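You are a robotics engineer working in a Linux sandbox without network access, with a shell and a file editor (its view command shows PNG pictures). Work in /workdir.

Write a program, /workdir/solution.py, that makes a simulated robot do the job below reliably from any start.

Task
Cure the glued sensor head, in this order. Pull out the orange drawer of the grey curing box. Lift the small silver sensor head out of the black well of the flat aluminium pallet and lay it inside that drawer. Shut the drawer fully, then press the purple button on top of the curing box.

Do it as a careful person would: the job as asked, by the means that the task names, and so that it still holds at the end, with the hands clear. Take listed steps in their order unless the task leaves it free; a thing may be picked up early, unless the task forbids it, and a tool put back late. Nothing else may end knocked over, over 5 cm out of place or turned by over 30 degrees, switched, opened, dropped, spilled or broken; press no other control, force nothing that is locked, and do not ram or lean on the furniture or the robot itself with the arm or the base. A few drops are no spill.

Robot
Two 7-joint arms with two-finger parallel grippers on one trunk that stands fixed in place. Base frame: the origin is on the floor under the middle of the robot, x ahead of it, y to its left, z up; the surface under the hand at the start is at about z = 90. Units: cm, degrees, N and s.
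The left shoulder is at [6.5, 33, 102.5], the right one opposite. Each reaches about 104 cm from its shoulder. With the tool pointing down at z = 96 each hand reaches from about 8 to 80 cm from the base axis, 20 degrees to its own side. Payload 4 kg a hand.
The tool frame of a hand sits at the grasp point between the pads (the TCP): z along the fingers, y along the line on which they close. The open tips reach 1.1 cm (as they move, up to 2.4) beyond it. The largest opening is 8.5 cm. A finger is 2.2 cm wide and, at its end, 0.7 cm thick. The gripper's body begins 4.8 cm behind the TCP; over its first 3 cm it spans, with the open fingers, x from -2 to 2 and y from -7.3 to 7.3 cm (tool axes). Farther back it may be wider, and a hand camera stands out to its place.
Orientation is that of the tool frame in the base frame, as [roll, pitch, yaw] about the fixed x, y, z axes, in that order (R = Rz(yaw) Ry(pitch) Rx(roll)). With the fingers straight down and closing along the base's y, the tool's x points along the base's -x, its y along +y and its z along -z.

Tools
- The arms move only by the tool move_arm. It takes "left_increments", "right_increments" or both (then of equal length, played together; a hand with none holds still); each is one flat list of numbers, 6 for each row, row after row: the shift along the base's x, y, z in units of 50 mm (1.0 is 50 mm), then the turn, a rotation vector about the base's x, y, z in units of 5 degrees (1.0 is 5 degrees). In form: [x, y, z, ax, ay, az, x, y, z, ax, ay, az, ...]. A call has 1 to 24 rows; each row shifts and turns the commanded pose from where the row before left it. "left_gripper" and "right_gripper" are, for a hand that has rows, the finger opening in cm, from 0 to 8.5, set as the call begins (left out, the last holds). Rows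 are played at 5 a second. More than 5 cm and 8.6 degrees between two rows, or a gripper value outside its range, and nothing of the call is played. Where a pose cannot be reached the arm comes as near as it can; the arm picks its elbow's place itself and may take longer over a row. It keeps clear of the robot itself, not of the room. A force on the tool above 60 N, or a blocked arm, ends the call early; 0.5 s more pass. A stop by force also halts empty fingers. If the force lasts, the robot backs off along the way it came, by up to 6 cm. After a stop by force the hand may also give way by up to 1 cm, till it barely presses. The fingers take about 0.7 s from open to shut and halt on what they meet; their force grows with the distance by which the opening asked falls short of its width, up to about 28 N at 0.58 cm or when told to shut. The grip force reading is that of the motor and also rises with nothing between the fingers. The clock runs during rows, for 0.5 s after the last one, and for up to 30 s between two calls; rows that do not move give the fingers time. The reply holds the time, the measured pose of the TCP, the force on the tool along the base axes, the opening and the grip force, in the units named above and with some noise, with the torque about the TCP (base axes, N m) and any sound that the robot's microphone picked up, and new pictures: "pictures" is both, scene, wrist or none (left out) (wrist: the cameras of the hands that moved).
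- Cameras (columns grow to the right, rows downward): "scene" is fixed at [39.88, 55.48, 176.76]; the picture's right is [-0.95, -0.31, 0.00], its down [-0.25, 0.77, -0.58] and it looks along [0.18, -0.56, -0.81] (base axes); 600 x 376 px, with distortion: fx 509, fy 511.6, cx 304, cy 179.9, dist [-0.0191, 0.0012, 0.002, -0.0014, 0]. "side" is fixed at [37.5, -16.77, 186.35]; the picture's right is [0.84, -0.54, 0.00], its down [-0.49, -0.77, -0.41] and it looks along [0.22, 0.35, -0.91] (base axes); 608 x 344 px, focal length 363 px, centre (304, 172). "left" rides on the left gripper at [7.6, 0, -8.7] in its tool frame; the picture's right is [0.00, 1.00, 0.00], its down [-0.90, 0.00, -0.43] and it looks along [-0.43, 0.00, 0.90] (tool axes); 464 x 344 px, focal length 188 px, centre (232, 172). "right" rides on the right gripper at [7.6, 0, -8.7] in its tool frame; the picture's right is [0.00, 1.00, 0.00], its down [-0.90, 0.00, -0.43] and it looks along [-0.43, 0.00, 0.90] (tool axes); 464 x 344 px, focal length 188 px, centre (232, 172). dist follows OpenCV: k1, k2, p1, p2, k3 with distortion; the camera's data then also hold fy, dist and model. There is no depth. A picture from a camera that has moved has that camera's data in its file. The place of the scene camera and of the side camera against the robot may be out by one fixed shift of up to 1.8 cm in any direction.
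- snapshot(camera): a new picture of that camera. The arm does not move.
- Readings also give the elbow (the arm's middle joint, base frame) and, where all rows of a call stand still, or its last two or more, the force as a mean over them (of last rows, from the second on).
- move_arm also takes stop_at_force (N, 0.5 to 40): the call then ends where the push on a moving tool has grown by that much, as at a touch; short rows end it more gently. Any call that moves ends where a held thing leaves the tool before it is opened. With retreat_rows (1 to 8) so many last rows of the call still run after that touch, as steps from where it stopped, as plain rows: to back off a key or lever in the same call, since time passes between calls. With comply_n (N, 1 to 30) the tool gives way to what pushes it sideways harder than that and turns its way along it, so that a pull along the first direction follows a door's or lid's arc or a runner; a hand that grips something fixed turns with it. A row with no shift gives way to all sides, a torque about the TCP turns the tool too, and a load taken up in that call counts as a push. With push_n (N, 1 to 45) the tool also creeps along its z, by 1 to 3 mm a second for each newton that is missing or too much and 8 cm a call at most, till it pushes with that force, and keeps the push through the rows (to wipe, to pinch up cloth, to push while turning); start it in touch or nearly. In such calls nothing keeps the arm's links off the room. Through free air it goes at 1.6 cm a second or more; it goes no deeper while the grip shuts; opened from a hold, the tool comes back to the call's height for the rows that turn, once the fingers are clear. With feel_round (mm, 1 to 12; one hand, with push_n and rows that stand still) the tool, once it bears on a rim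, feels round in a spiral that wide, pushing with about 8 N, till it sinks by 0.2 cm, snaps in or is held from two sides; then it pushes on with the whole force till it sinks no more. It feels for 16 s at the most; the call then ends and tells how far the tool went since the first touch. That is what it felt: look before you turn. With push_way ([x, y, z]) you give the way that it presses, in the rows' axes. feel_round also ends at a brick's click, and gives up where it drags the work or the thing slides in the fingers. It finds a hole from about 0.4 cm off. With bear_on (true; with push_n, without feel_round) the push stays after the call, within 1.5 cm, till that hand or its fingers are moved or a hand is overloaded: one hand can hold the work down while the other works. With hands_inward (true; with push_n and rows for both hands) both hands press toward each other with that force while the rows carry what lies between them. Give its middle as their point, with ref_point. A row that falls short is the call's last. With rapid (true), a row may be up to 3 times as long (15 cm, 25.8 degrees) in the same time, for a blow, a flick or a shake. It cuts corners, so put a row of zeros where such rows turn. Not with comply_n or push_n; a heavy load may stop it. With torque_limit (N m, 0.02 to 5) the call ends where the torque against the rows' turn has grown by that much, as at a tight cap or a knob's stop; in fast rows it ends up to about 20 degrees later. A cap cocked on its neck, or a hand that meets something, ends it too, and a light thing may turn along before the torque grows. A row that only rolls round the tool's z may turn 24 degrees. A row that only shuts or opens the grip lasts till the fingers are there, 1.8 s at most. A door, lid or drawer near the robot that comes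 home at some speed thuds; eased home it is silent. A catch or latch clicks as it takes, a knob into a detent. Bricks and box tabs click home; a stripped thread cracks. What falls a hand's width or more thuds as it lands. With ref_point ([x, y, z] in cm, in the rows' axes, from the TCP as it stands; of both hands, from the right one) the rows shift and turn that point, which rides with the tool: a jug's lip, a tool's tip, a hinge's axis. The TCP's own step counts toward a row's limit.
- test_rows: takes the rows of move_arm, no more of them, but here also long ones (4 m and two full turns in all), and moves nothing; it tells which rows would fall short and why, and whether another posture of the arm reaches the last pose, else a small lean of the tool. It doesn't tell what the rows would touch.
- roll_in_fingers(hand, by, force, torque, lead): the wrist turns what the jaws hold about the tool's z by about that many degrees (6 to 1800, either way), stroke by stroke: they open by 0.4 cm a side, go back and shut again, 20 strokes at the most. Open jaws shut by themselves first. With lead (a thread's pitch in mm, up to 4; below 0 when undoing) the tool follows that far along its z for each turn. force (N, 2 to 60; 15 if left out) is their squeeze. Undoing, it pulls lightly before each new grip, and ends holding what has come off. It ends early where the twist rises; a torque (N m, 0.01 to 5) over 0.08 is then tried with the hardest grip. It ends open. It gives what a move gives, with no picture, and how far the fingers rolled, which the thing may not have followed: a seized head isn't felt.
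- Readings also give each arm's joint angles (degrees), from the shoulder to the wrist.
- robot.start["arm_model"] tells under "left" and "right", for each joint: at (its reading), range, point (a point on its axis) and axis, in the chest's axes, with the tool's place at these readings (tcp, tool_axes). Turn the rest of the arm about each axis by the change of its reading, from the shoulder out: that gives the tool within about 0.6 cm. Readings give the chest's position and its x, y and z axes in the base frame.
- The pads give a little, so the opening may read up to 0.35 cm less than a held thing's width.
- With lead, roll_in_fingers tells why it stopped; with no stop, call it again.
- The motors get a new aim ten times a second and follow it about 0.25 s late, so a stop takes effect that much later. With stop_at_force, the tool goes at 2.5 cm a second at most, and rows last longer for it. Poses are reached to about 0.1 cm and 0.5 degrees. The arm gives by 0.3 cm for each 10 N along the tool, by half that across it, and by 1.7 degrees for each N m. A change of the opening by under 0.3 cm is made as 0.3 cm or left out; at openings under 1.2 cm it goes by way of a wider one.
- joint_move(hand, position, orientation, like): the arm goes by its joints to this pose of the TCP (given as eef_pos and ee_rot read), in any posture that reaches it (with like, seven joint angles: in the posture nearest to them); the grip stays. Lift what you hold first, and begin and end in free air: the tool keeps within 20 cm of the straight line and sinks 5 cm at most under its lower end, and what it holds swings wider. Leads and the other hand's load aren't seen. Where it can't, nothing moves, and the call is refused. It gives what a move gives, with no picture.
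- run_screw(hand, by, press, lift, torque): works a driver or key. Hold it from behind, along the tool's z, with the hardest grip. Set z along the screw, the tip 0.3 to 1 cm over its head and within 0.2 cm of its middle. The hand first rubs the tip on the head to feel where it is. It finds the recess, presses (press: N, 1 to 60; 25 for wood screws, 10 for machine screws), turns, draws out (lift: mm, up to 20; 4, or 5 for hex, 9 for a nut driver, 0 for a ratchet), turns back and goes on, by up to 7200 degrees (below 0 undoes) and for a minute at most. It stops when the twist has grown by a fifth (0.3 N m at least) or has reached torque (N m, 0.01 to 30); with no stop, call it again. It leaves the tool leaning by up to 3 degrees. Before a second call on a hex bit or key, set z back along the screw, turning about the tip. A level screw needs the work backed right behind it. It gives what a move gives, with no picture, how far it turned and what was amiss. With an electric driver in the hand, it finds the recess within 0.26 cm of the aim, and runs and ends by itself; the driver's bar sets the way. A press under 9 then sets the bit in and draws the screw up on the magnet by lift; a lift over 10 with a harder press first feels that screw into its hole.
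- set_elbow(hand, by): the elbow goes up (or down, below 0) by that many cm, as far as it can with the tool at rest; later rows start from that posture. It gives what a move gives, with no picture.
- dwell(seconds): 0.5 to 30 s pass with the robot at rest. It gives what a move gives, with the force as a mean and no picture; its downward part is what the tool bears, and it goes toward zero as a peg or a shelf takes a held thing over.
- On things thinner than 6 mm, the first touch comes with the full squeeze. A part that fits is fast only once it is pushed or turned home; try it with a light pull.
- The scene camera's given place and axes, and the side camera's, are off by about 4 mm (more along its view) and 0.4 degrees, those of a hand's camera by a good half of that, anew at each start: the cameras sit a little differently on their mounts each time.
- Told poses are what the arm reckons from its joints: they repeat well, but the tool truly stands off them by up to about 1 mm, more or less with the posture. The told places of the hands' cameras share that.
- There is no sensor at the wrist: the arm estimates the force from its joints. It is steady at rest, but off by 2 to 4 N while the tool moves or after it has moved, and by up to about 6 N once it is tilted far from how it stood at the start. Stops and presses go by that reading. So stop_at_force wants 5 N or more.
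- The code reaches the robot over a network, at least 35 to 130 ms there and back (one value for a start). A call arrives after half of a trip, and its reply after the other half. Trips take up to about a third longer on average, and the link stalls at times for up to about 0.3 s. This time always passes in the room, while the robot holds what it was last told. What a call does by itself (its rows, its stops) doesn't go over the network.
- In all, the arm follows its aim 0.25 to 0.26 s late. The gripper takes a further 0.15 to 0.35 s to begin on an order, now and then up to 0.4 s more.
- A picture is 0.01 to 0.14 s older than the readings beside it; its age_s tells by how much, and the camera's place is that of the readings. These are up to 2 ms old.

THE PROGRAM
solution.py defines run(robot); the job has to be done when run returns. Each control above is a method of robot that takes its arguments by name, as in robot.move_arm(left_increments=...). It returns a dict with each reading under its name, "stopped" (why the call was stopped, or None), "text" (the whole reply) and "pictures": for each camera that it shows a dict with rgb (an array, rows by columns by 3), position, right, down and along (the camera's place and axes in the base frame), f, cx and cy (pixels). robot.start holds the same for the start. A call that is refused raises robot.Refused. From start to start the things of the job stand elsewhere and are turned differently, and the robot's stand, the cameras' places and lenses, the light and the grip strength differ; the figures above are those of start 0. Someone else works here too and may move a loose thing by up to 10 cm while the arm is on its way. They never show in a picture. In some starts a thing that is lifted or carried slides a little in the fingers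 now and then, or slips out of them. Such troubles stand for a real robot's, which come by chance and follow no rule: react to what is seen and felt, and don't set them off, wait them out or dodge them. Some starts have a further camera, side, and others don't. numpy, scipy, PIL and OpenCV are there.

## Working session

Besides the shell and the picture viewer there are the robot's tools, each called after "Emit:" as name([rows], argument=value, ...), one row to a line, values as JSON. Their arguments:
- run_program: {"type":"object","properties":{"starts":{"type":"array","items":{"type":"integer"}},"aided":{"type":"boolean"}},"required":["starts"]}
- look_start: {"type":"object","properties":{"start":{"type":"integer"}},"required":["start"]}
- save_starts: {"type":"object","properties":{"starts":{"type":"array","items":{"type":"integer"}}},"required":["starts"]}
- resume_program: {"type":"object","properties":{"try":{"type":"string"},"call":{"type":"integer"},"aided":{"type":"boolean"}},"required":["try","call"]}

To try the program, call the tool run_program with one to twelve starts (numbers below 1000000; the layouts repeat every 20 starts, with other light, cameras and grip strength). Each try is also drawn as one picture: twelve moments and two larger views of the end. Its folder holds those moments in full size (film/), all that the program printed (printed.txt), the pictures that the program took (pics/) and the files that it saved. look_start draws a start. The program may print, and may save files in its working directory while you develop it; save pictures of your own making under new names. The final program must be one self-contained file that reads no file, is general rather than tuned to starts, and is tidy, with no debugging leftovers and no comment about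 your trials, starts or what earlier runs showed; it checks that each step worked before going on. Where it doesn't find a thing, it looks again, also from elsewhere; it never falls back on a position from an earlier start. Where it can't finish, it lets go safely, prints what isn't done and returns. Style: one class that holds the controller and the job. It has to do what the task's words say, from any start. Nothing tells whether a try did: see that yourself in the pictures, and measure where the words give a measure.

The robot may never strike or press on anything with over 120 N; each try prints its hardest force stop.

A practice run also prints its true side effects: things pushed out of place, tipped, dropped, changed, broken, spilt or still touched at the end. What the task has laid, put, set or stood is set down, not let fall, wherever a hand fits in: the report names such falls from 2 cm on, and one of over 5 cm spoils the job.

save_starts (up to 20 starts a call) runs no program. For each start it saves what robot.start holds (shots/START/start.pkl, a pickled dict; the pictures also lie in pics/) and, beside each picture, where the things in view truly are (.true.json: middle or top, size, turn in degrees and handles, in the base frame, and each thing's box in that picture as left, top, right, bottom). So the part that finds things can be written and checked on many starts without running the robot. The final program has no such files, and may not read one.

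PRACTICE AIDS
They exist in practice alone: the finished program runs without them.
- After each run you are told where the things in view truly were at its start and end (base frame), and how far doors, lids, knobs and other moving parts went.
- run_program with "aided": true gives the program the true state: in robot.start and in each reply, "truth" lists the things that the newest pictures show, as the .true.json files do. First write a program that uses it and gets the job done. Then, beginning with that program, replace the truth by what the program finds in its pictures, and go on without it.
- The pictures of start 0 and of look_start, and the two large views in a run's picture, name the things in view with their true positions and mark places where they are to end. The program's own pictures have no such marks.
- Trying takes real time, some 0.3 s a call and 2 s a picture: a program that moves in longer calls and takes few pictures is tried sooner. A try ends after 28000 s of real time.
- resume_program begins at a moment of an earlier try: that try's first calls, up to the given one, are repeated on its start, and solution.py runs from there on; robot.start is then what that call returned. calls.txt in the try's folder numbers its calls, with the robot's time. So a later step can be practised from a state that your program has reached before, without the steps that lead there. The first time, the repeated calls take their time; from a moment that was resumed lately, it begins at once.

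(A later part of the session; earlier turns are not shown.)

```bash
cd /workdir && wc -l dev/main.py dev/hooks.py && cat dev/main.py
```

```text
  840 dev/main.py
   31 dev/hooks.py
  871 total
"""Lay the sensor head in the curing box's drawer, shut the drawer and start the cure.

Lengths are in cm, angles in degrees and forces in N. Cuboids are pairs of opposite corners.
"""
import itertools
from collections import namedtuple

import cv2
import numpy as np
from scipy.optimize import least_squares
from scipy.spatial.transform import Rotation

BENCH = 90.0
UP = np.array([0.0, 0.0, 1.0])

# The curing box, from the middle of the shut drawer's handle: inward, to the left, up.
HANDLE_HEIGHT = 4.2
TRAVEL = 11.5
HANDLE = ((-0.4, -3.9, -0.4), (3.0, 3.9, 0.4))
FRONT = ((3.0, -7.3, -3.0), (3.5, 7.3, 2.0))
TRAY = ((3.5, -6.1, -2.6), (17.5, 6.1, -2.1))
TRAY_WALL = (0.4, 0.8)
HOUSING = ((3.6, -9.3, -4.2), (22.0, 9.3, 6.8))
CONTROLS = ((7.0, -6.0, 6.8), (10.2, 6.0, 9.0))
DISPLAY = ((3.6, -0.6, 3.1), (3.6, 7.6, 5.5))
BUTTON = np.array([8.6, -4.5, 7.7])

# The pallet, from the bench under its middle, with its long side first.
PALLET = ((-9.5, -8.25, 0.0), (9.5, 8.25, 1.2))
WELL = ((-6.3, -5.3, 0.0), (6.3, 5.3, 1.6))
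WELL_WALL = (0.6, 0.8)

# Length, width and height of the sensor head, for each way that it can rest.
HEAD_STANCES = ((2.1, 1.3, 1.0), (2.1, 1.0, 1.3), (1.3, 1.0, 2.1))

# The gripper, in its tool frame.
OPEN = 8.5
FINGER_HALF_WIDTH = 1.1
WRIST_BLOCKS = (((3.0, -2.2, -13.0), (10.0, 2.2, -8.0)), ((-7.5, -4.5, -16.0), (4.5, 4.5, -8.5)))

# Joint ranges that keep the arm off its limits and its singular postures.
JOINT_BOUNDS = ((-130, 10, -140, 22, -165, -112, -60), (130, 120, 140, 140, 165, 112, 170))
OUTWARD = {"left": 1, "right": -1}

Head = namedtuple("Head", "top yaw size score")
Grasp = namedtuple("Grasp", "hand position yaw lean gap route")


class CuringJob:
    """Controller, vision and steps of the job."""

    class Failed(Exception):
        """A step could not be done."""

    def __init__(self, robot):
        self.robot = robot
        self.state = robot.start
        self.hand = None
        self.mount_error = {"left": np.zeros(3), "right": np.zeros(3)}
        self.box = None
        self.slide = 0.0
        self.pallet = None
        self.idle_display = None
        self.survey_poses = None
        self.reference = None
        self.carrying = False

    # ---------------------------------------------------------------- the job

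    def run(self):
        steps = [("find the curing box", self.find_box),
                 ("pull out the drawer", self.open_drawer),
                 ("lay the sensor head in the drawer", self.load_head),
                 ("shut the drawer", self.shut_drawer),
                 ("press the purple button", self.start_cure)]
        for index, (_, step) in enumerate(steps):
            try:
                step()
            except (self.Failed, self.robot.Refused) as trouble:
                self.let_go()
                print(f"Stopped: {trouble}. Not done: {'; '.join(name for name, _ in steps[index:])}.")
                return
        print("Done: the sensor head is in the shut drawer and the cure was started.")

    def find_box(self):
        """Find the box roughly, then measure it and the hand camera's mount from three sides."""
        views = [self.view(picture, camera) for camera, picture in self.robot.start["pictures"].items()]
        self.use("left")
        for lookout in self.lookouts(views):
            self.box = self.spot_box(lookout)
            if self.box is None:
                continue
            self.face_box()
            views = [self.look("left")]
            rough = self.spot_box(views)
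            if rough is None or not self.fit_box(views, rough):
                continue
            self.move(self.on_box([-8, 0, 8]), self.attitude(self.box[3], 28))
            views.append(self.look("left"))
            self.move(*self.handle_pose(9), gap=3.0)
            views.append(self.look("left"))
            if self.fit_box(views, self.box):
                self.mount_error["left"] = self.fitted_mount
                self.idle_display = self.display(self.remounted(views[0], self.fitted_mount))
                return
        raise self.Failed("the curing box was not seen")

    def lookouts(self, first):
        """Sets of pictures in which to look for a thing: those at hand, then new ones from elsewhere."""
        yield first
        for place in ((45, 15), (45, -10), (45, 40), (55, 0), (55, 30)):
            self.jump(np.array([*place, BENCH + 30]), self.attitude(0, 15))
            yield [self.look(self.hand), self.look("scene")]

    def open_drawer(self):
        for _ in range(3):
            self.shift_drawer(TRAVEL)
            if self.slide > TRAVEL - 1.5:
                return
        raise self.Failed("the drawer does not come out")

    def shut_drawer(self):
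        for _ in range(3):
            view = self.shift_drawer(0.0)
            if self.slide < 0.3 and self.display(view) @ self.idle_display > 0.75:
                return
        raise self.Failed("the drawer does not shut")

    def shift_drawer(self, goal):
        """Take the drawer by its handle to `goal`, then look how far it stands out."""
        self.use("left")
        self.move(*self.handle_pose(9), gap=3.0)
        self.move(*self.handle_pose(4.5))
        if self.move(*self.handle_pose(1.3), stop_at_force=8):
            self.grip(0)
            if 0.4 < self.gap() < 1.2:
                way = self.turn("z", self.box[3])[:, 0] * (-1 if goal > self.slide + 0.5 or goal == TRAVEL else 1)
                self.play(way * max(abs(goal - self.slide) - 0.8, 0.1), step=0.5, stop_at_force=20)
                self.play(way * (2.4 if goal in (0.0, TRAVEL) else 0.8), step=0.15, stop_at_force=10)
            self.grip(3.0)
        position, rotation = self.pose()
        self.play(-5 * rotation[:, 2], step=1.5)
        self.move(position + 15 * UP, self.attitude(self.box[3] + 60, 0))
        for side in (0, -5, 5):
            self.face_box(side)
            view = self.look("left")
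            slide = self.measure_slide(view)
            if slide is not None:
                self.slide = slide
                return view
        raise self.Failed("the drawer's front is not seen")

    def handle_pose(self, standoff):
        """The tool leaning toward the box, its fingers closing across the bar."""
        rotation = self.attitude(self.box[3], 35) @ self.turn("z", -90)
        return self.on_box([0, 0, 0], self.slide) - standoff * rotation[:, 2], rotation

    def face_box(self, side=0):
        """Go to the place from which the left camera sees the box's front and top."""
        self.jump(self.on_box([-10, side, 17]), self.attitude(self.box[3], 0))

    def load_head(self):
        """Bring the head to the tray from wherever it is found, until it is seen to lie there."""
        self.plan_survey()
        for _ in range(8):
            head = self.find_head()
            if self.in_tray(head):
                self.face_box()
                return
            grasp = self.plan_grasp(head)
            if grasp is None:
                raise self.Failed("the fingers cannot get at the sensor head")
            if self.pick(head, grasp):
                self.carry(grasp)
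            self.rise()
        raise self.Failed("the sensor head could not be brought to the drawer")

    def tray_spot(self):
        """The middle of the part of the tray that stands out of the box."""
        return self.on_box([HOUSING[0][0] - self.slide / 2, 0, TRAY[1][2]])

    def in_tray(self, head):
        local = (head.top - self.on_box([0, 0, 0], self.slide)) @ self.turn("z", self.box[3])
        inside = np.all((local[:2] > np.add(TRAY[0][:2], 0.9)) & (local[:2] < np.subtract(TRAY[1][:2], 0.9)))
        return inside and local[2] > TRAY[1][2]

    def plan_survey(self):
        """Find the pallet, and choose places from which it, the tray and the way between are seen."""
        cameras = [camera for camera in self.robot.start["pictures"] if camera != "right"]
        for views in self.lookouts([self.look(camera) for camera in sorted(cameras)]):
            found = [pallet for pallet in map(self.spot_pallet, views) if pallet is not None]
            if found:
                self.pallet = found[0]
                tray, well = self.tray_spot(), np.append(self.pallet[:2], self.bench)
                between = (tray + well) / 2
                self.survey_poses = [self.view_pose(place) for place in (tray, between, well)]
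                return
        raise self.Failed("the pallet was not seen")

    def view_pose(self, place, height=16.5):
        """A pose above everything from which the hand camera sees `place`."""
        position = np.append(place[:2], self.bench + height)
        inward = self.turn("z", self.box[3])[:, 0]
        for back, lean in itertools.product((0, 5, 10), (0, 10, 20, 30)):
            pose = position - (back + lean / 6) * inward, self.attitude(self.box[3], lean)
            if self.posture(self.hand, *pose) is not None:
                return pose
        return self.pose()

    def find_head(self):
        """Survey the bench, then look closely at each place where the head may be."""
        self.use("left")
        for _ in range(3):
            views = []
            for pose in self.survey_poses:
                self.move(*pose, gap=OPEN)
                views.append(self.look("left"))
            found = [pallet for pallet in map(self.spot_pallet, views[::-1]) if pallet is not None]
            if found:
                self.pallet = found[0]
            well = np.append(self.pallet[:2], self.bench)
            head = self.search_head(views[1:], well, 6.0)
            if head.score > 0.5:
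                self.reference = views
                return self.refine_head(views[1:], head)
            places = self.new_things(self.reference, views) if self.reference else []
            for place in places + [head.top]:
                head = self.inspect(place)
                if head.score > 0.3:
                    return head
        raise self.Failed("the sensor head was not seen")

    def inspect(self, place):
        """The head as it shows near `place` in two close pictures."""
        left = self.turn("z", self.box[3])[:, 1]
        views = []
        for side in (-4, 4):
            for height in (10, 13, 16.5):
                pose = self.view_pose(place + side * left, height)
                if self.clearance(*pose, OPEN, self.bench) > 2.0:
                    break
            self.move(*pose, gap=OPEN)
            views.append(self.look("left"))
        self.rise()
        return self.refine_head(views, self.search_head(views, place, 1.5))

    def plan_grasp(self, head):
        """The plainest grasp that an arm reaches, that fits between things and that can be carried in."""
        floor = float(self.floor(head.top[None])[0])
        options = []
        for hand, twist, lean, shift, room in itertools.product(
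                OUTWARD, range(0, 360, 15), (0, 10, 15, 20, 25), (0, 0.6, -0.6), (1.8, 1.0)):
            off_box = (head.yaw + twist - self.box[3] + 180) % 360 - 180
            skew = abs((twist + 45) % 90 - 45)
            if abs(off_box) <= 100:
                cost = 26 * (hand == "right") + lean + 0.3 * abs(off_box) + 2 * skew + 30 * abs(shift) - 25 * room
                options.append((cost, hand, twist, self.box[3] + off_box, lean, shift, room))
        for margin, (_, hand, twist, yaw, lean, shift, room) in itertools.product((0.35, 0.05), sorted(options)):
            across = np.abs(self.turn("z", twist)[:2, 1]) @ np.maximum(head.size[:2], 1.3)
            rotation = self.attitude(yaw, lean)
            position = self.tcp_over(np.append(head.top[:2], floor), rotation, across + room)
            position += shift * self.turn("z", yaw)[:, 0]
            if self.clearance(position, rotation, across + room, floor) > margin and all(
                    self.posture(hand, position + rise * UP, rotation) is not None for rise in (5, 0)):
                route = self.plan_route(hand, position, yaw, lean, floor)
                if route:
                    return Grasp(hand, position, yaw, lean, across + room, route)
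        return None

    def tcp_over(self, spot, rotation, gap):
        """The TCP's place with the pads round a small thing at `spot` and the tips on the floor."""
        along = rotation[:, 2]
        past_middle = (0.5 - FINGER_HALF_WIDTH * abs(rotation[2, 0])) / -along[2]
        return spot + 0.5 * UP + (past_middle - self.finger_reach(gap)) * along

    def plan_route(self, hand, start, yaw, lean, floor):
        """Poses that carry the head low, round the drawer's front, and down to the tray."""
        frame = self.turn("z", self.box[3])
        end_yaw = self.box[3] + np.clip(yaw - self.box[3], -15, 15)
        end_yaws = [end_yaw] + [self.box[3] - OUTWARD[hand] * by for by in (0, 15, 30)]
        first = self.attitude(yaw, lean)
        for lift, end_yaw in itertools.product((1.7, 5.3, 10.0), end_yaws):
            last = self.attitude(end_yaw, lean)
            end = self.tcp_over(self.tray_spot(), last, 2.1)
            beside = end + frame[:, 1] * np.clip((start - end) @ frame[:, 1], -13, 13)
            route = [(np.append(p[:2], end[2] + lift), r) for p, r in ((start, first), (beside, last), (end, last))]
            way = [self.between(a, b, t) for a, b in zip(route, route[1:]) for t in np.linspace(0, 1, 15)]
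            if (self.clearance(end, last, 4.0, self.tray_spot()[2]) > 0.5
                    and min(self.clearance(*pose, 2.1, floor) for pose in way) > 0.6
                    and self.posture(hand, end + 6 * UP, last) is not None):
                return route + [(end, last)]
        return None

    def pick(self, head, grasp):
        """Go down round the head, watching that it is still there, and grip it."""
        if grasp.hand != self.hand:
            self.use(grasp.hand)
            self.jump(np.array([42, 12 * OUTWARD[grasp.hand], self.bench + 22]), self.attitude(0, 0))
        position, rotation = grasp.position, self.attitude(grasp.yaw, grasp.lean)
        self.move(np.append(position[:2], self.bench + 14), rotation, gap=grasp.gap)
        for height in (5.5, head.size[2] + 1.0):
            self.move(position + height * UP, rotation, step=2.0)
            seen = self.refine_head([self.look(self.hand)], head, radius=1.0)
            if seen.score < 0.4 * head.score:
                return False
            position, head = position + seen.top - head.top, head._replace(top=seen.top)
        self.move(position + (head.size[2] + 0.6) * UP, rotation, stop_at_force=6)
        self.move(position + 0.7 * UP, rotation, step=0.25, stop_at_force=6)
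        if self.pose()[0][2] > position[2] + 0.85 and self.state["stopped"]:
            return False
        self.play(-1.7 * UP, step=0.1, stop_at_force=5)
        self.move(self.pose()[0] + 0.25 * UP, rotation)
        self.grip(0)
        self.carrying = self.holds_head()
        if not self.carrying:
< truncated lines 320-581 >
...+ "_finger_gap"]):
                corners = position + self.lattice(block, (2, 2, 2)).reshape(-1, 3) @ rotation.T
                cv2.fillConvexPoly(clear, cv2.convexHull(self.project(view, corners).astype(np.int32)), 0)
        view["clear"] = cv2.erode(clear, np.ones((9, 9), np.uint8)).astype(np.float32)
        return view

    def remounted(self, view, error):
        """The same view with the camera shifted along its own axes."""
        return {**view, "position": view["position"] + error @ self.lens(view)[2]}

    def look(self, camera):
        return self.view(self.robot.snapshot(camera=camera)["pictures"][camera], camera)

    @staticmethod
    def lens(view):
        matrix = np.array([[view["f"], 0, view["cx"] - 0.5], [0, view.get("fy", view["f"]), view["cy"] - 0.5],
                           [0, 0, 1]])
        axes = np.array([view["right"], view["down"], view["along"]], float)
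        return matrix, np.array(view.get("dist", np.zeros(5)), float), axes

    def project(self, view, points):
        """Pixel places of points in the base frame."""
        matrix, (k1, k2, p1, p2, k3), axes = self.lens(view)
        local = (points - np.asarray(view["position"])) @ axes.T
        depth = np.maximum(local[..., 2], 0.5)
        x, y = local[..., 0] / depth, local[..., 1] / depth
        if "dist" in view:
            r2 = np.minimum(x * x + y * y, 1.0)
            gain = 1 + r2 * (k1 + r2 * (k2 + r2 * k3))
            x, y = (x * gain + 2 * p1 * x * y + p2 * (r2 + 2 * x * x),
                    y * gain + 2 * p2 * x * y + p1 * (r2 + 2 * y * y))
        return np.stack([matrix[0, 0] * x + matrix[0, 2], matrix[1, 1] * y + matrix[1, 2]], axis=-1)

    def on_plane(self, view, pixel, height):
        """The point at this height that a pixel shows."""
        matrix, dist, axes = self.lens(view)
        flat = cv2.undistortPoints(np.array([[pixel]], float), matrix, dist)[0, 0]
        ray = np.append(flat, 1) @ axes
        return view["position"] + ray * (height - view["position"][2]) / min(ray[2], -1e-3)

    @staticmethod
    def sample(image, pixels):
        """Values of an image at an array of pixel places; zero outside it."""
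        grid = pixels.reshape(len(pixels), -1, 2).astype(np.float32)
        return cv2.remap(image, grid, None, cv2.INTER_LINEAR).reshape(pixels.shape[:-1])

    def plane(self, centre, yaw, radius, pitch):
        """A square, level grid of points round `centre`, with its axes turned by `yaw`."""
        count = 2 * round(radius / pitch) + 1
        edge = pitch * (count // 2)
        grid = self.lattice(((-edge, -edge, 0), (edge, edge, 0)), (count, count, 1))[:, :, 0]
        return centre + grid @ self.turn("z", yaw).T

    # ---------------------------------------------------------------- seeing the box

    @staticmethod
    def orange(view):
        red, green, blue = np.moveaxis(view["colour"], 2, 0)
        return (red - np.maximum(green, blue)) * (green > blue - 12)

    @staticmethod
    def purple_spots(view):
        red, green, blue = np.moveaxis(cv2.GaussianBlur(view["colour"], (0, 0), 0.7), 2, 0)
        mask = (red > 1.1 * green + 3) & (blue > 1.25 * green + 6) & (blue > red)
        _, _, stats, centres = cv2.connectedComponentsWithStats(mask.astype(np.uint8))
        return [centre for centre, area in zip(centres[1:], stats[1:, 4]) if area >= 5]

    def spot_box(self, views):
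        """Rough pose of the box: a purple spot with the orange front at the right place beside it."""
        height = BENCH + HANDLE_HEIGHT + BUTTON[2]
        buttons = [self.on_plane(v, spot, height) for v in views for spot in self.purple_spots(v)]
        masks = [(self.orange(v) > 0.2 * v["colour"][..., 0] + 5).astype(np.float32) for v in views]
        front = self.lattice(FRONT, (2, 13, 5)).reshape(26, -1, 3)
        lid = self.lattice(HOUSING, (9, 9, 2))[1:5, 1:-1, 1]
        best, best_score = None, 0.4
        for button, yaw in itertools.product(buttons, range(-90, 91, 3)):
            if np.linalg.norm(button[:2]) < 120:
                box = np.append(button - self.turn("z", yaw) @ BUTTON, yaw)
                plate, top = self.on_box(front, box=box), self.on_box(lid, box=box)
                cover = [self.sample(m, self.project(v, plate)).mean() - self.sample(m, self.project(v, top)).mean()
                         for v, m in zip(views, masks)]
                score = max(cover) + 0.2 * (sum(cover) - max(cover))
                if score > best_score:
                    best, best_score = box, score
        return best

    def front_edges(self, view, box, slide, reach):
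        """Points of the front plate's outline, with the pixels and normals of the edges near them."""
        corners = self.lattice(FRONT, (2, 2, 2)).reshape(-1, 3)
        pixels = self.project(view, self.on_box(corners, slide, box))
        hull = cv2.convexHull(pixels.astype(np.float32), returnPoints=False)[:, 0]
        orange = cv2.GaussianBlur(self.orange(view), (0, 0), 0.8)
        offsets = np.arange(-reach, reach + 0.1, 0.25)
        edges = []
        for a, b in zip(hull, np.roll(hull, 1)):
            along = pixels[b] - pixels[a]
            count = min(16, int(np.linalg.norm(along) / 2.5))
            if count < 4:
                continue
            normal = np.array([along[1], -along[0]]) / np.linalg.norm(along)
            normal *= np.sign(normal @ (pixels[a] - pixels.mean(axis=0)))
            points = corners[a] + np.linspace(0.12, 0.88, count)[:, None] * (corners[b] - corners[a])
            lines = self.project(view, self.on_box(points, slide, box))[:, None] + offsets[:, None] * normal
            drop = self.sample(orange, lines - 1.5 * normal) - self.sample(orange, lines + 1.5 * normal)
            clear = self.sample(view["clear"], lines).min(axis=1) > 0.9
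            edges += [(point, line[d.argmax()], normal)
                      for point, line, d, seen in zip(points, lines, drop, clear) if seen and d.max() > 8]
        return [np.array(column) for column in zip(*edges)] if edges else None

    def fit_front(self, views, guess, unpack, with_button):
        """Fit values to the front plate's outline; `unpack` makes (box, slide, mount error) of them."""
        button = BUTTON - 0.2 * UP
        for reach in (12, 6, 3, 3):
            box, slide, mount = unpack(guess)
            edges = [(v, e) for v in views if (e := self.front_edges(self.remounted(v, mount), box, slide, reach))]
            spots = [(v, spot) for v in views if with_button for spot in self.purple_spots(v)
                     if np.linalg.norm(spot - self.project(v, self.on_box(button, box=box))) < 10 + reach]
            if not edges or (with_button and not spots):
                return None

            def misses(values):
                box, slide, mount = unpack(values)
                terms = [3 * mount]
                for view, (points, pixels, normals) in edges:
                    seen = self.project(self.remounted(view, mount), self.on_box(points, slide, box))
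                    terms.append(np.sum((seen - pixels) * normals, axis=1))
                for view, spot in 3 * spots:
                    terms.append(self.project(self.remounted(view, mount), self.on_box(button, box=box)) - spot)
                return np.concatenate(terms)

            fit = least_squares(misses, guess, loss="cauchy", f_scale=reach / 3)
            guess = fit.x
        agreeing = np.abs(fit.fun) < 2.0
        return guess if agreeing.sum() >= 15 * len(views) and agreeing.mean() > 0.55 else None

    def fit_box(self, views, guess):
        fit = self.fit_front(views, np.append(guess, np.zeros(3)), lambda values: (values[:4], 0.0, values[4:]), True)
        if fit is not None:
            self.box, self.fitted_mount = fit[:4], fit[4:]
        return fit is not None

    def measure_slide(self, view):
        """How far the drawer stands out, or None where its front is not seen."""
        orange = self.orange(view)
        front = self.lattice(FRONT, (2, 13, 5)).reshape(2, -1, 3)
        slides = np.arange(0, TRAVEL + 0.1, 0.25)
        cover = [self.sample(orange, self.project(view, self.on_box(front, s))).mean() for s in slides]
        guess = [slides[np.argmax(cover)]]
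        fit = self.fit_front([view], guess, lambda values: (self.box, values[0], np.zeros(3)), False)
        return None if fit is None else fit[0]

    def display(self, view):
        """The lit pattern on the display; the product of two of these is their likeness."""
        pixels = self.project(view, self.on_box(self.lattice(DISPLAY, (1, 41, 13))[0]))
        glow = cv2.GaussianBlur(self.sample(view["colour"][..., 1].copy(), pixels), (0, 0), 0.8)
        glow -= cv2.GaussianBlur(glow, (0, 0), 4)
        return glow.ravel() / max(np.linalg.norm(glow), 1e-6)

    # ---------------------------------------------------------------- seeing the pallet and the head

    def spot_pallet(self, view):
        """Place and yaw of the pallet, as a dark rectangle of the well's size in a bright frame."""
        pitch = 0.2
        grid = self.plane(np.array([60.0, 0.0, self.bench + WELL[1][2] + WELL_WALL[1]]), 0, 55, pitch)
        pixels = self.project(view, grid)
        grey, clear = self.sample(view["grey"], pixels), self.sample(view["clear"], pixels) > 0.9
        size = 2 * np.array(WELL[1][:2])
        best, best_score = None, 0.0
        for level in np.arange(4.0, 5.4, 0.1):
            dark = cv2.morphologyEx((clear & (grey < level)).astype(np.uint8), cv2.MORPH_OPEN, np.ones((2, 2)))
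            for contour in cv2.findContours(dark, cv2.RETR_LIST, cv2.CHAIN_APPROX_SIMPLE)[0]:
                (column, row), sides, angle = cv2.minAreaRect(contour)
                misfit = np.abs((np.sort(sides)[::-1] + 1) * pitch - size).max()
                if misfit > 1.6 or cv2.contourArea(contour) < 0.85 * sides[0] * sides[1]:
                    continue
                centre = grid[0, 0] + pitch * np.array([row, column, 0])
                yaw = (90 - angle if sides[0] > sides[1] else -angle) % 180
                local = np.abs((grid - centre) @ self.turn("z", yaw))[..., :2]
                beyond = (local - size / 2).max(axis=-1)
                frame, inside = grey[clear & (beyond > 0.8) & (beyond < 1.8)], grey[clear & (beyond < 0)]
                contrast = np.percentile(frame, 15) - np.median(inside) if len(frame) > 500 else 0
                if contrast > 0.3 and contrast - 0.1 * misfit > best_score:
                    best, best_score = np.array([centre[0], centre[1], yaw]), contrast - 0.1 * misfit
        return best

    def face_scores(self, views, grid, pitch, sizes):
        """For each size, how well a level rectangle's four edges show round each point of the grid."""
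        def shifted(image, axis, by):
            offset = np.float32([[1, 0, -by / pitch * (axis == 1)], [0, 1, -by / pitch * (axis == 0)]])
            return cv2.warpAffine(image, offset, image.shape[::-1])

        def line_mean(image, axis, length):
            count = 2 * round(length / pitch / 2) + 1
            return np.abs(cv2.blur(image, (count, 1) if axis == 0 else (1, count)))

        strength = {(axis, size[1 - axis]): 0 for size in sizes for axis in (0, 1)}
        for view in views:
            pixels = self.project(view, grid)
            grey = cv2.GaussianBlur(self.sample(view["grey"], pixels), (0, 0), 0.05 / pitch)
            slopes = np.gradient(grey, pitch) * (self.sample(view["clear"], pixels) > 0.9)
            for axis, length in strength:
                stub = line_mean(slopes[axis], axis, 0.5)
                past = length / 2 + 0.55
                running_on = np.maximum(shifted(stub, 1 - axis, past), shifted(stub, 1 - axis, -past))
                edge = np.maximum(line_mean(slopes[axis], axis, 0.9 * length) - running_on, 0)
                strength[axis, length] += np.sqrt(edge / (edge + 1.0)) / len(views)
        scores = []
        for size in sizes:
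            sides = [shifted(strength[axis, size[1 - axis]], axis, sign * size[axis] / 2)
                     for axis in (0, 1) for sign in (1, -1)]
            scores.append(np.prod(sides, axis=0) ** 0.5)
        return scores

    def match_head(self, views, centre, radius, pitch, stances, yaws, tops):
        """The best match of the head's upper face within `radius` of `centre`."""
        best = Head(centre, 0.0, stances[0], 0.0)
        for yaw in yaws:
            grid = self.plane(centre * [1, 1, 0], yaw, radius + 2.0, pitch)
            floor = self.floor(grid)
            near = np.linalg.norm((grid - centre)[..., :2], axis=-1) <= radius
            for top in tops:
                resting = [(s, near & (np.abs(top - s[2] - floor) < 0.35)) for s in stances]
                resting = [(s, where) for s, where in resting if where.any()]
                if not resting:
                    continue
                scores = self.face_scores(views, grid + top * UP, pitch, [s for s, _ in resting])
                for (stance, where), score in zip(resting, scores):
                    index = np.unravel_index(np.argmax(score * where), score.shape)
                    if score[index] > best.score:
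                        best = Head(grid[index] + top * UP, yaw, stance, score[index])
        return best

    def search_head(self, views, centre, radius):
        tops = self.bench + np.arange(1.0, 4.4, 0.3)
        return self.match_head(views, centre, radius, 0.08, HEAD_STANCES, range(0, 180, 10), tops)

    def refine_head(self, views, head, radius=0.4):
        tops = head.top[2] + np.array([0] if len(views) == 1 else [-0.2, -0.1, 0, 0.1, 0.2])
        return self.match_head(views, head.top, radius, 0.04, [head.size], head.yaw + np.arange(-9, 10, 3), tops)

    def new_things(self, before, after):
        """Places on the bench where pictures show sharp detail that those from before lack."""
        def detail(grey):
            return np.abs(cv2.GaussianBlur(grey, (0, 0), 0.9) - cv2.GaussianBlur(grey, (0, 0), 2.0))

        pitch = 0.1
        grid = self.plane(self.survey_poses[1][0] * [1, 1, 0], 0, 30, pitch)
        grid[..., 2] = self.floor(grid) + 0.8
        total, seen = 0, 0
        for old, new in zip(before, after):
            earlier = cv2.dilate(detail(old["grey"]), np.ones((3, 3)))
            pixels, old_pixels = self.project(new, grid), self.project(old, grid)
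            clear = self.sample(new["clear"], pixels) * self.sample(old["clear"], old_pixels)
            fresh = self.sample(detail(new["grey"]), pixels) - 1.2 * self.sample(earlier, old_pixels) - 0.005
            total += np.sqrt(cv2.GaussianBlur(np.clip(fresh, 0, 0.1) * clear, (0, 0), 0.55 / pitch))
            seen += clear
        score = total / np.maximum(seen, 1.5)
        self.novelty = score, grid
        peaks = (score == cv2.dilate(score, np.ones((31, 31)))) & (score > 0.02)
        return list(grid[peaks][np.argsort(-score[peaks])][:4])


def run(robot):
    CuringJob(robot).run()
```

```bash
cd /workdir && cat dev/hooks.py && ls runs | tail -20 && cat dev/tr.sh && cat dev/p_off.py
```

```text
import pickle, time, builtins, traceback
class Dev(CuringJob):
    def __init__(s,robot):
        super().__init__(robot); s.views=[]; s.f=open('trace.txt','w'); s.truth={}
        np.set_printoptions(precision=2,suppress=True)
    def say(s,*a): builtins.print(*a,file=s.f,flush=True)
    def send(s,rows,gap=None,**o):
        ok=super().send(rows,gap,**o); l=s.state; h=s.hand
        ex=[x[:110] for x in l['text'].split('\n') if not x.startswith(('left_','right_','chest','clock')) and 'allow a turn' not in x and 'changed by as much' not in x]
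        s.say('  mv',l['clock'],h[0],l[h+'_eef_pos'],[round(x) for x in l[h+'_ee_rot']],'F',l[h+'_ft_force'],'g',l[h+'_finger_gap'],'j',[round(x) for x in l[h+'_joint angles']],'' if ok else 'STOP',ex or '')
        return ok
    def look(s,c):
        r=s.robot.snapshot(camera=c); v=s.view(r['pictures'][c],c)
        T={t['name']:t for t in r.get('truth',[])}; s.truth.update(T)
        v['n']=len(s.views); s.views.append(dict(pic=r['pictures'][c],cam=c,truth=T,state={k:x for k,x in s.state.items() if k not in('pictures','truth')},box=s.box,slide=s.slide,pallet=s.pallet,mount=dict(s.mount_error),caller=traceback.extract_stack(limit=2)[0].name))
        t=T.get('sensor head'); s.say('  look',v['n'],c,(t['centre'],t['yaw'],t['tilt']) if t else '')
        return v
def logged(name):
    def f(s,*a,**k):
        t=time.process_time(); r=getattr(CuringJob,name)(s,*a,**k)
        o=r._replace(route=[p for p,_ in r.route]) if isinstance(r,Grasp) else None if isinstance(r,dict) else r
        s.say(name,str(o).replace('np.float32','').replace('np.float64','').replace('array',''),'(%.1fs)'%(time.process_time()-t),*(['box',s.box,'mount',s.mount_error['left']] if name=='find_box' else []))
        return r
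    setattr(Dev,name,f)
for n in 'find_box measure_slide search_head refine_head new_things plan_grasp pick carry find_head in_tray spot_pallet open_drawer shut_drawer start_cure'.split(): logged(n)
def run(robot):
    j=Dev(robot)
    try: j.run()
    finally: pickle.dump(j.views,open('views.pkl','wb'))
002_start0
003_start0
004_start16
005_start1
005_start10
005_start12
005_start14
005_start2
005_start3
005_start4
005_start5
005_start6
005_start8
grep -v "^     \[\"stopped in row" $1 | sed -e "s/{'name': 'sensor head', //; s/'size': \[2.1, 1.3, 1.0\], //; s/, 'foot_top_z.*}//; s/ (left hand): the force on the tool changed.*/ force/; s/ j \[.*\] stop/ stop/" | cut -c1-${4:-190} | sed -n "$2,$3p"
import sys,re,glob,json,pickle,time,numpy as np
sys.path.insert(0,'/workdir/dev')
from geo import load
def job(src=None):
    ns={}
    exec(src or open('/workdir/dev/p_head.py').read()+open('/workdir/dev/p_vision.py').read(),ns)
    J=ns['CuringJob']; j=J.__new__(J); j.box=None; j.pallet=None; j.slide=0.; j.ns=ns
    return j
def mkview(j,pic,cam,gap=8.5):
    if cam in('left','right'):
        A=np.array([pic['right'],pic['down'],pic['along']]).T
        C=np.array([[0,1,0],[-.903,0,-.4295],[-.4295,0,.903]]).T
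        R=A@C.T; p=pic['position']-R@[7.6,0,-8.7]
        j.pose=lambda h:(p,R); j.state={cam+'_finger_gap':gap}
    return j.view(pic,cam)
def truth(i):
    T={}
    for f in glob.glob(f'/workdir/shots/{i}/pics/*.true.json'):
        for t in json.load(open(f))['things']: T[t['name']]=t
    return T
```

```bash
cd /workdir && sed -n 318,585p dev/main.py
```

```text
    def holds_head(self):
        return 0.6 < self.gap() < 2.7

    def carry(self, grasp):
        """Carry the head along its route and set it down; give up the route if it slips out."""
        (lifted, first), *way, (end, last) = grasp.route
        for pose in [(np.append(self.pose()[0][:2], lifted[2]), first)] + way:
            for _ in range(3):
                if self.move(*pose, step=1.5) or not self.holds_head():
                    break
            else:
                raise self.Failed("the way to the drawer is blocked")
            if not self.holds_head():
                self.carrying = False
                return
        self.move(end + 1.0 * UP, last, step=0.4, stop_at_force=6)
        self.set_down(2.0)

    def set_down(self, depth):
        """Lower the head until it rests, and open the fingers round it."""
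        width = self.gap()
        if self.holds_head():
            self.play(-depth * UP, step=0.1, stop_at_force=5)
        if self.holds_head():
            self.grip(width + 1.4)
        self.carrying = False

    def start_cure(self):
        """Press the button with the edge of the shut fingers, until the display tells of the cure."""
        button = self.on_box(BUTTON)
        for lean, yaw in itertools.product(range(15, 46, 5), (0, -20)):
            rotation = self.attitude(self.box[3] + yaw, lean)
            touch = button - self.finger_reach(0) * rotation[:, 2] - (FINGER_HALF_WIDTH - 0.2) * rotation[:, 0]
            if self.posture("left", touch + 5 * UP, rotation) is not None:
                break
        for force in (12, 18, 24):
            self.move(touch + 5 * UP, rotation, gap=0)
            self.move(touch + 0.8 * UP, rotation, stop_at_force=6)
            self.play(-3.2 * UP, step=0.12, stop_at_force=force)
            self.move(touch + 5 * UP, rotation)
            self.face_box()
            view = self.look("left")
            slide = self.measure_slide(view)
            if slide is not None and slide > 0.4:
                self.slide = slide
                self.shut_drawer()
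            elif self.display(view) @ self.idle_display < 0.75:
                self.state = self.robot.dwell(seconds=5)
                return
        raise self.Failed("the box does not answer the button")

    def let_go(self):
        """Put down what is held and take the hand away."""
        try:
            if self.carrying:
                self.set_down(self.pose()[0][2] - self.bench)
            elif self.gap() < 1.5:
                self.grip(3.0)
            self.rise()
        except self.robot.Refused as trouble:
            print(f"The hand could not be taken away: {trouble}")

    # ---------------------------------------------------------------- motion

    def pose(self, hand=None):
        hand = hand or self.hand
        return np.array(self.state[hand + "_eef_pos"], float), self.turn("xyz", self.state[hand + "_ee_rot"])

    def gap(self):
        return self.state[self.hand + "_finger_gap"]

    def attitude(self, yaw, lean):
        """The tool pointing down with its camera behind it, leaning forward and turned by `yaw`."""
        return self.turn("z", yaw) @ self.turn("y", -lean) @ np.diag([-1.0, 1.0, -1.0])

    def send(self, rows, gap=None, **options):
        """Play rows of the working hand; tell whether they all ran."""
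        for first in range(0, len(rows), 24):
            arguments = {self.hand + "_increments": np.ravel(rows[first:first + 24]).tolist(), **options}
            if gap is not None:
                arguments[self.hand + "_gripper"] = float(gap)
            self.state = self.robot.move_arm(**arguments)
            if self.state["stopped"] or "out of reach" in self.state["text"]:
                return False
        return True

    def play(self, shift, turn=(0, 0, 0), step=3.5, **options):
        count = int(max(np.linalg.norm(shift) / step, np.linalg.norm(turn) / 8)) + 1
        return self.send(np.tile(np.append(shift, turn) / (5 * count), (count, 1)), **options)

    def move(self, position, rotation, **options):
        """Go straight to a pose; tell whether the tool got there."""
        now, facing = self.pose()
        turn = Rotation.from_matrix(rotation @ facing.T).as_rotvec(degrees=True)
        return self.play(position - now, turn, **options)

    def grip(self, gap):
        self.send(np.zeros((5, 6)), gap=gap)

    def rise(self, height=16.5):
        """Go straight up, clear of the box; far from the shoulder, draw the hand in once it is free."""
        position, rotation = self.pose()
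        if position[2] < self.bench + height - 0.5:
            self.play(min(4.0, self.bench + height - position[2]) * UP, step=1.5)
            position = np.append(position[:2], self.bench + height)
            inward = np.append([6.5, 33 * OUTWARD[self.hand]] - position[:2], 0)
            for share in (0, 0.05, 0.1, 0.15):
                if self.posture(self.hand, position + share * inward, rotation) is not None:
                    break
            self.move(position + share * inward, rotation)

    def jump(self, position, rotation):
        """Go through free air to a high pose, in a posture that leaves the joints room, and open."""
        self.rise()
        like = self.posture(self.hand, position, rotation)
        joints = np.array(self.state[self.hand + "_joint angles"])
        if like is not None and self.pose()[0][2] < self.bench + 19:
            self.move(position, rotation)
            joints = np.array(self.state[self.hand + "_joint angles"])
        if like is not None and np.abs(like - joints).max() > 20:
            try:
                self.state = self.robot.joint_move(
                    hand=self.hand, position=position.tolist(), like=like.tolist(),
                    orientation=Rotation.from_matrix(rotation).as_euler("xyz", degrees=True).tolist())
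            except self.robot.Refused:
                pass
        self.move(position, rotation, gap=OPEN)

    def use(self, hand):
        """Make this the working hand, with the other one out of its way."""
        if hand != self.hand:
            self.hand = "right" if hand == "left" else "left"
            side = OUTWARD[self.hand]
            self.jump(np.array([34, 44 * side, BENCH + 30]), self.attitude(25 * side, 0))
            self.hand = hand

    def arm(self, hand, joints):
        """The tool's position and rotation, and the elbow's position, at these joint angles."""
        start = self.robot.start
        model = start["arm_model"][hand]
        turns = Rotation.from_rotvec(model["axis"] * (joints - model["at"])[:, None], degrees=True).as_matrix()
        rotation, shift, places = np.transpose(start["chest axes"]), np.array(start["chest position"]), []
        for point, turn in zip(np.array(model["point"]), turns):
            places.append(shift + rotation @ point)
            rotation = rotation @ turn
            shift = places[-1] - rotation @ point
        return shift + rotation @ model["tcp"], rotation @ np.transpose(model["tool_axes"]), places[3]

    def posture(self, hand, position, rotation):
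        """Joint angles for a pose, with the elbow up and out; None where it is out of easy reach."""
        wanted_elbow = np.array([6.5, 85 * OUTWARD[hand], 180])

        def misses(joints):
            place, facing, elbow = self.arm(hand, joints)
            return np.concatenate([place - position, 20 * (facing - rotation).ravel(), 0.02 * (elbow - wanted_elbow)])

        fit = least_squares(misses, [-10.0, 45, -45, 65, 35, 70, 120], bounds=JOINT_BOUNDS, ftol=1e-4, max_nfev=40)
        return fit.x if np.linalg.norm(fit.fun[:12]) < 0.2 else None

    def clearance(self, position, rotation, gap, floor):
        """The least distance from the hand to the known things that stand higher than `floor`."""
        blocks = self.finger_blocks(gap) + list(WRIST_BLOCKS)
        points = np.concatenate([self.lattice(block, (7, 4, 4)).reshape(-1, 3) for block in blocks])
        points = position + points @ rotation.T
        least = np.inf
        for _, origin, yaw, low, high in self.solids():
            if origin[2] + high[2] > floor + 0.2:
                local = (points - origin) @ self.turn("z", yaw)
                beyond = np.maximum(local - high, (low - local) * [1, 1, 0])
                least = min(least, np.linalg.norm(np.maximum(beyond, 0), axis=1).min())
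        return least

    @staticmethod
    def between(first, last, share):
        turn = Rotation.from_matrix(last[1] @ first[1].T).as_rotvec()
        return first[0] + share * (last[0] - first[0]), Rotation.from_rotvec(share * turn).as_matrix() @ first[1]

    # ---------------------------------------------------------------- geometry

    @staticmethod
    def turn(axis, angle):
        return Rotation.from_euler(axis, angle, degrees=True).as_matrix()

    def on_box(self, points, slide=0.0, box=None):
        """Base coordinates of points of the box; `slide` draws them out with the drawer."""
        box = self.box if box is None else box
        return box[:3] + (np.asarray(points) - [slide, 0, 0]) @ self.turn("z", box[3]).T

    @staticmethod
    def lattice(extent, counts):
        """Points that fill the cuboid between two corners, shaped counts + (3,)."""
        axes = [np.linspace(low, high, n) for low, high, n in zip(*extent, counts)]
        return np.stack(np.meshgrid(*axes, indexing="ij"), axis=-1)

    def solids(self):
        """The known things as (name, origin, yaw, low corner, high corner)."""
        def basin(name, origin, yaw, extent, wall):
            (x0, y0, z0), (x1, y1, z1) = extent
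            thick, top = wall[0], z1 + wall[1]
            walls = [((x0, y0, z0), (x0 + thick, y1, top)), ((x1 - thick, y0, z0), (x1, y1, top)),
                     ((x0, y0, z0), (x1, y0 + thick, top)), ((x0, y1 - thick, z0), (x1, y1, top))]
            return [(name, origin, yaw, *extent)] + [("wall", origin, yaw, *w) for w in walls]

        drawer, yaw = self.on_box([0, 0, 0], self.slide), self.box[3]
        found = [("housing", self.box[:3], yaw, *HOUSING), ("housing", self.box[:3], yaw, *CONTROLS),
                 ("front", drawer, yaw, *FRONT), ("front", drawer, yaw, *HANDLE)]
        found += basin("tray", drawer, yaw, TRAY, TRAY_WALL)
        if self.pallet is not None:
            origin = np.append(self.pallet[:2], self.bench)
            found += [("pallet", origin, self.pallet[2], *PALLET)]
            found += basin("well", origin, self.pallet[2], WELL, WELL_WALL)
        return found

    @property
    def bench(self):
        return BENCH if self.box is None else self.box[2] - HANDLE_HEIGHT

    def floor(self, points):
        """Height of the surface on which a small thing would rest at these points."""
        height = np.full(points.shape[:-1], self.bench)
        for name, origin, yaw, low, high in self.solids():
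            if name in ("pallet", "well", "tray"):
                local = ((points - origin) @ self.turn("z", yaw))[..., :2]
                over = np.all((local > low[:2]) & (local < high[:2]), axis=-1)
                height[over] = origin[2] + high[2]
        return height

    @staticmethod
    def finger_reach(gap):
        """How far the fingertips stand beyond the TCP at this opening."""
        return 2.4 - 1.3 * (gap / OPEN) ** 3

    def finger_blocks(self, gap):
        """Cuboids, in the tool frame, that enclose the fingers and their linkage."""
        tip, half = self.finger_reach(gap), gap / 2
        blocks = []
        for side in (1, -1):
            blocks += [((-1.1, side * half, tip - 1.5), (1.1, side * (half + 0.8), tip)),
                       ((-1.1, side * half, tip - 3.8), (1.1, side * (half + 1.6), tip - 1.5)),
                       ((-1.9, side * half, tip - 6.0), (1.9, side * (half + 3.2), tip - 3.8)),
                       ((-2.0, side * 1.0, -7.8), (2.0, side * (6.3 + gap / 8), tip - 6.0))]
        return blocks + [((-3.8, -3.8, -7.8), (3.8, 3.8, -6.3))]

    # ---------------------------------------------------------------- pictures

    def view(self, picture, camera):
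        """A picture with its white-balanced colours and the part not hidden by the gripper."""
        view = dict(picture)
        rgb = picture["rgb"].astype(np.float32)
        lit = rgb[(rgb.min(axis=2) > 60) & (rgb.max(axis=2) < 245)]
        if len(lit) > 100:
            rgb /= np.median(lit / lit[:, 1:2], axis=0)
        view["colour"] = rgb
        view["grey"] = np.log(rgb.mean(axis=2) + 25)
        clear = np.ones(rgb.shape[:2], np.uint8)
        if camera in ("left", "right"):
            view = self.remounted(view, self.mount_error[camera])
            position, rotation = self.pose(camera)
            for block in self.finger_blocks(self.state[camera + "_finger_gap"]):
                corners = position + self.lattice(block, (2, 2, 2)).reshape(-1, 3) @ rotation.T
                cv2.fillConvexPoly(clear, cv2.convexHull(self.project(view, corners).astype(np.int32)), 0)
        view["clear"] = cv2.erode(clear, np.ones((9, 9), np.uint8)).astype(np.float32)
        return view

    def remounted(self, view, error):
        """The same view with the camera shifted along its own axes."""
        return {**view, "position": view["position"] + error @ self.lens(view)[2]}
```

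```bash
cd /workdir && cat dev/main.py dev/hooks.py > solution.py && python -c "import solution" && echo ok
```

```text
ok
```

Emit:
run_program(starts=[0], aided=true)

```text
start 0: the program ran to its end; ended at 136 s after 82 calls; force stops 0; side effects: none; picture: runs/006_start0/film.png
truly, at the start (base frame, cm): curing drawer middle [71.0, 23.5, 92.7], slid to 0.0 (shut 0.0, open 11.5); sensor head middle [55.4, -2.0, 92.1], turned -90.0 degrees; purple start button middle [72.0, 19.0, 101.5], slid to -0.0 (shut 0.0, open 0.3); conveyor pallet middle [55.4, -2.0, 91.2], turned -90.0 degrees
truly, at the end (base frame, cm): curing drawer middle [71.0, 23.5, 92.7], slid to 0.0 (shut 0.0, open 11.5); sensor head middle [72.6, 23.6, 92.6], turned -90.0 degrees; purple start button middle [72.0, 19.0, 101.5], slid to -0.0 (shut 0.0, open 0.3); cure time dial middle [72.0, 28.0, 101.9], turned to 0.0 degrees (shut 0.0, open 110.0); red emergency stop button middle [54.8, 44.5, 96.5], slid to 0.0 (shut 0.0, open 0.6); main switch middle [60.7, 43.5, 95.4], turned to 90.0 degrees (shut 0.0, open 90.0); conveyor switch middle [60.7, 49.5, 95.4], turned to 0.0 degrees (shut 0.0, open 70.0); conveyor pallet middle [55.4, -2.0, 91.2], turned -90.0 degrees; blue reset button middle [55.3, 52.5, 95.0], slid to -0.0 (shut 0.0, open 0.3); transfer switch middle [60.7, 55.5, 95.4], turned to 0.0 degrees (shut 0.0, open 70.0); lid middle [83.4, 39.0, 94.5], turned -91.0 degrees; sample jar middle [83.4, 39.0, 92.4], turned -91.0 degrees; top right drawer middle [42.7, 13.2, 74.8], slid to 0.0 (shut 0.0, open 36.0); bench scale tare button middle [71.4, -8.5, 91.9], slid to -0.0 (shut 0.0, open 0.2); bench scale middle [80.0, -3.0, 90.9], turned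 -90.0 degrees; blue air lever middle [81.0, 55.0, 97.8], turned to 90.0 degrees (shut 0.0, open 90.0)
truly, parts that move: curing drawer slides from 0 (shut) to 115 (open) mm: 0 at the start, 0 to 115 on the way, 0 at the end; purple start button slides from 0 (shut) to 3 (open) mm: -0 at the start, -0 to 2 on the way, -0 at the end; cure time dial turns from 0 (shut) to 110 (open) degrees: 0 at the start, 0 to 0 on the way, 0 at the end; red emergency stop button slides from 0 (shut) to 6 (open) mm: 0 at the start, 0 to 0 on the way, 0 at the end; main switch turns from 0 (shut) to 90 (open) degrees: 90 at the start, 90 to 90 on the way, 90 at the end; conveyor switch turns from 0 (shut) to 70 (open) degrees: 0 at the start, 0 to 0 on the way, 0 at the end; blue reset button slides from 0 (shut) to 3 (open) mm: -0 at the start, -0 to -0 on the way, -0 at the end; transfer switch turns from 0 (shut) to 70 (open) degrees: 0 at the start, 0 to 0 on the way, 0 at the end
Done: the sensor head is in the shut drawer and the cure was started.
```

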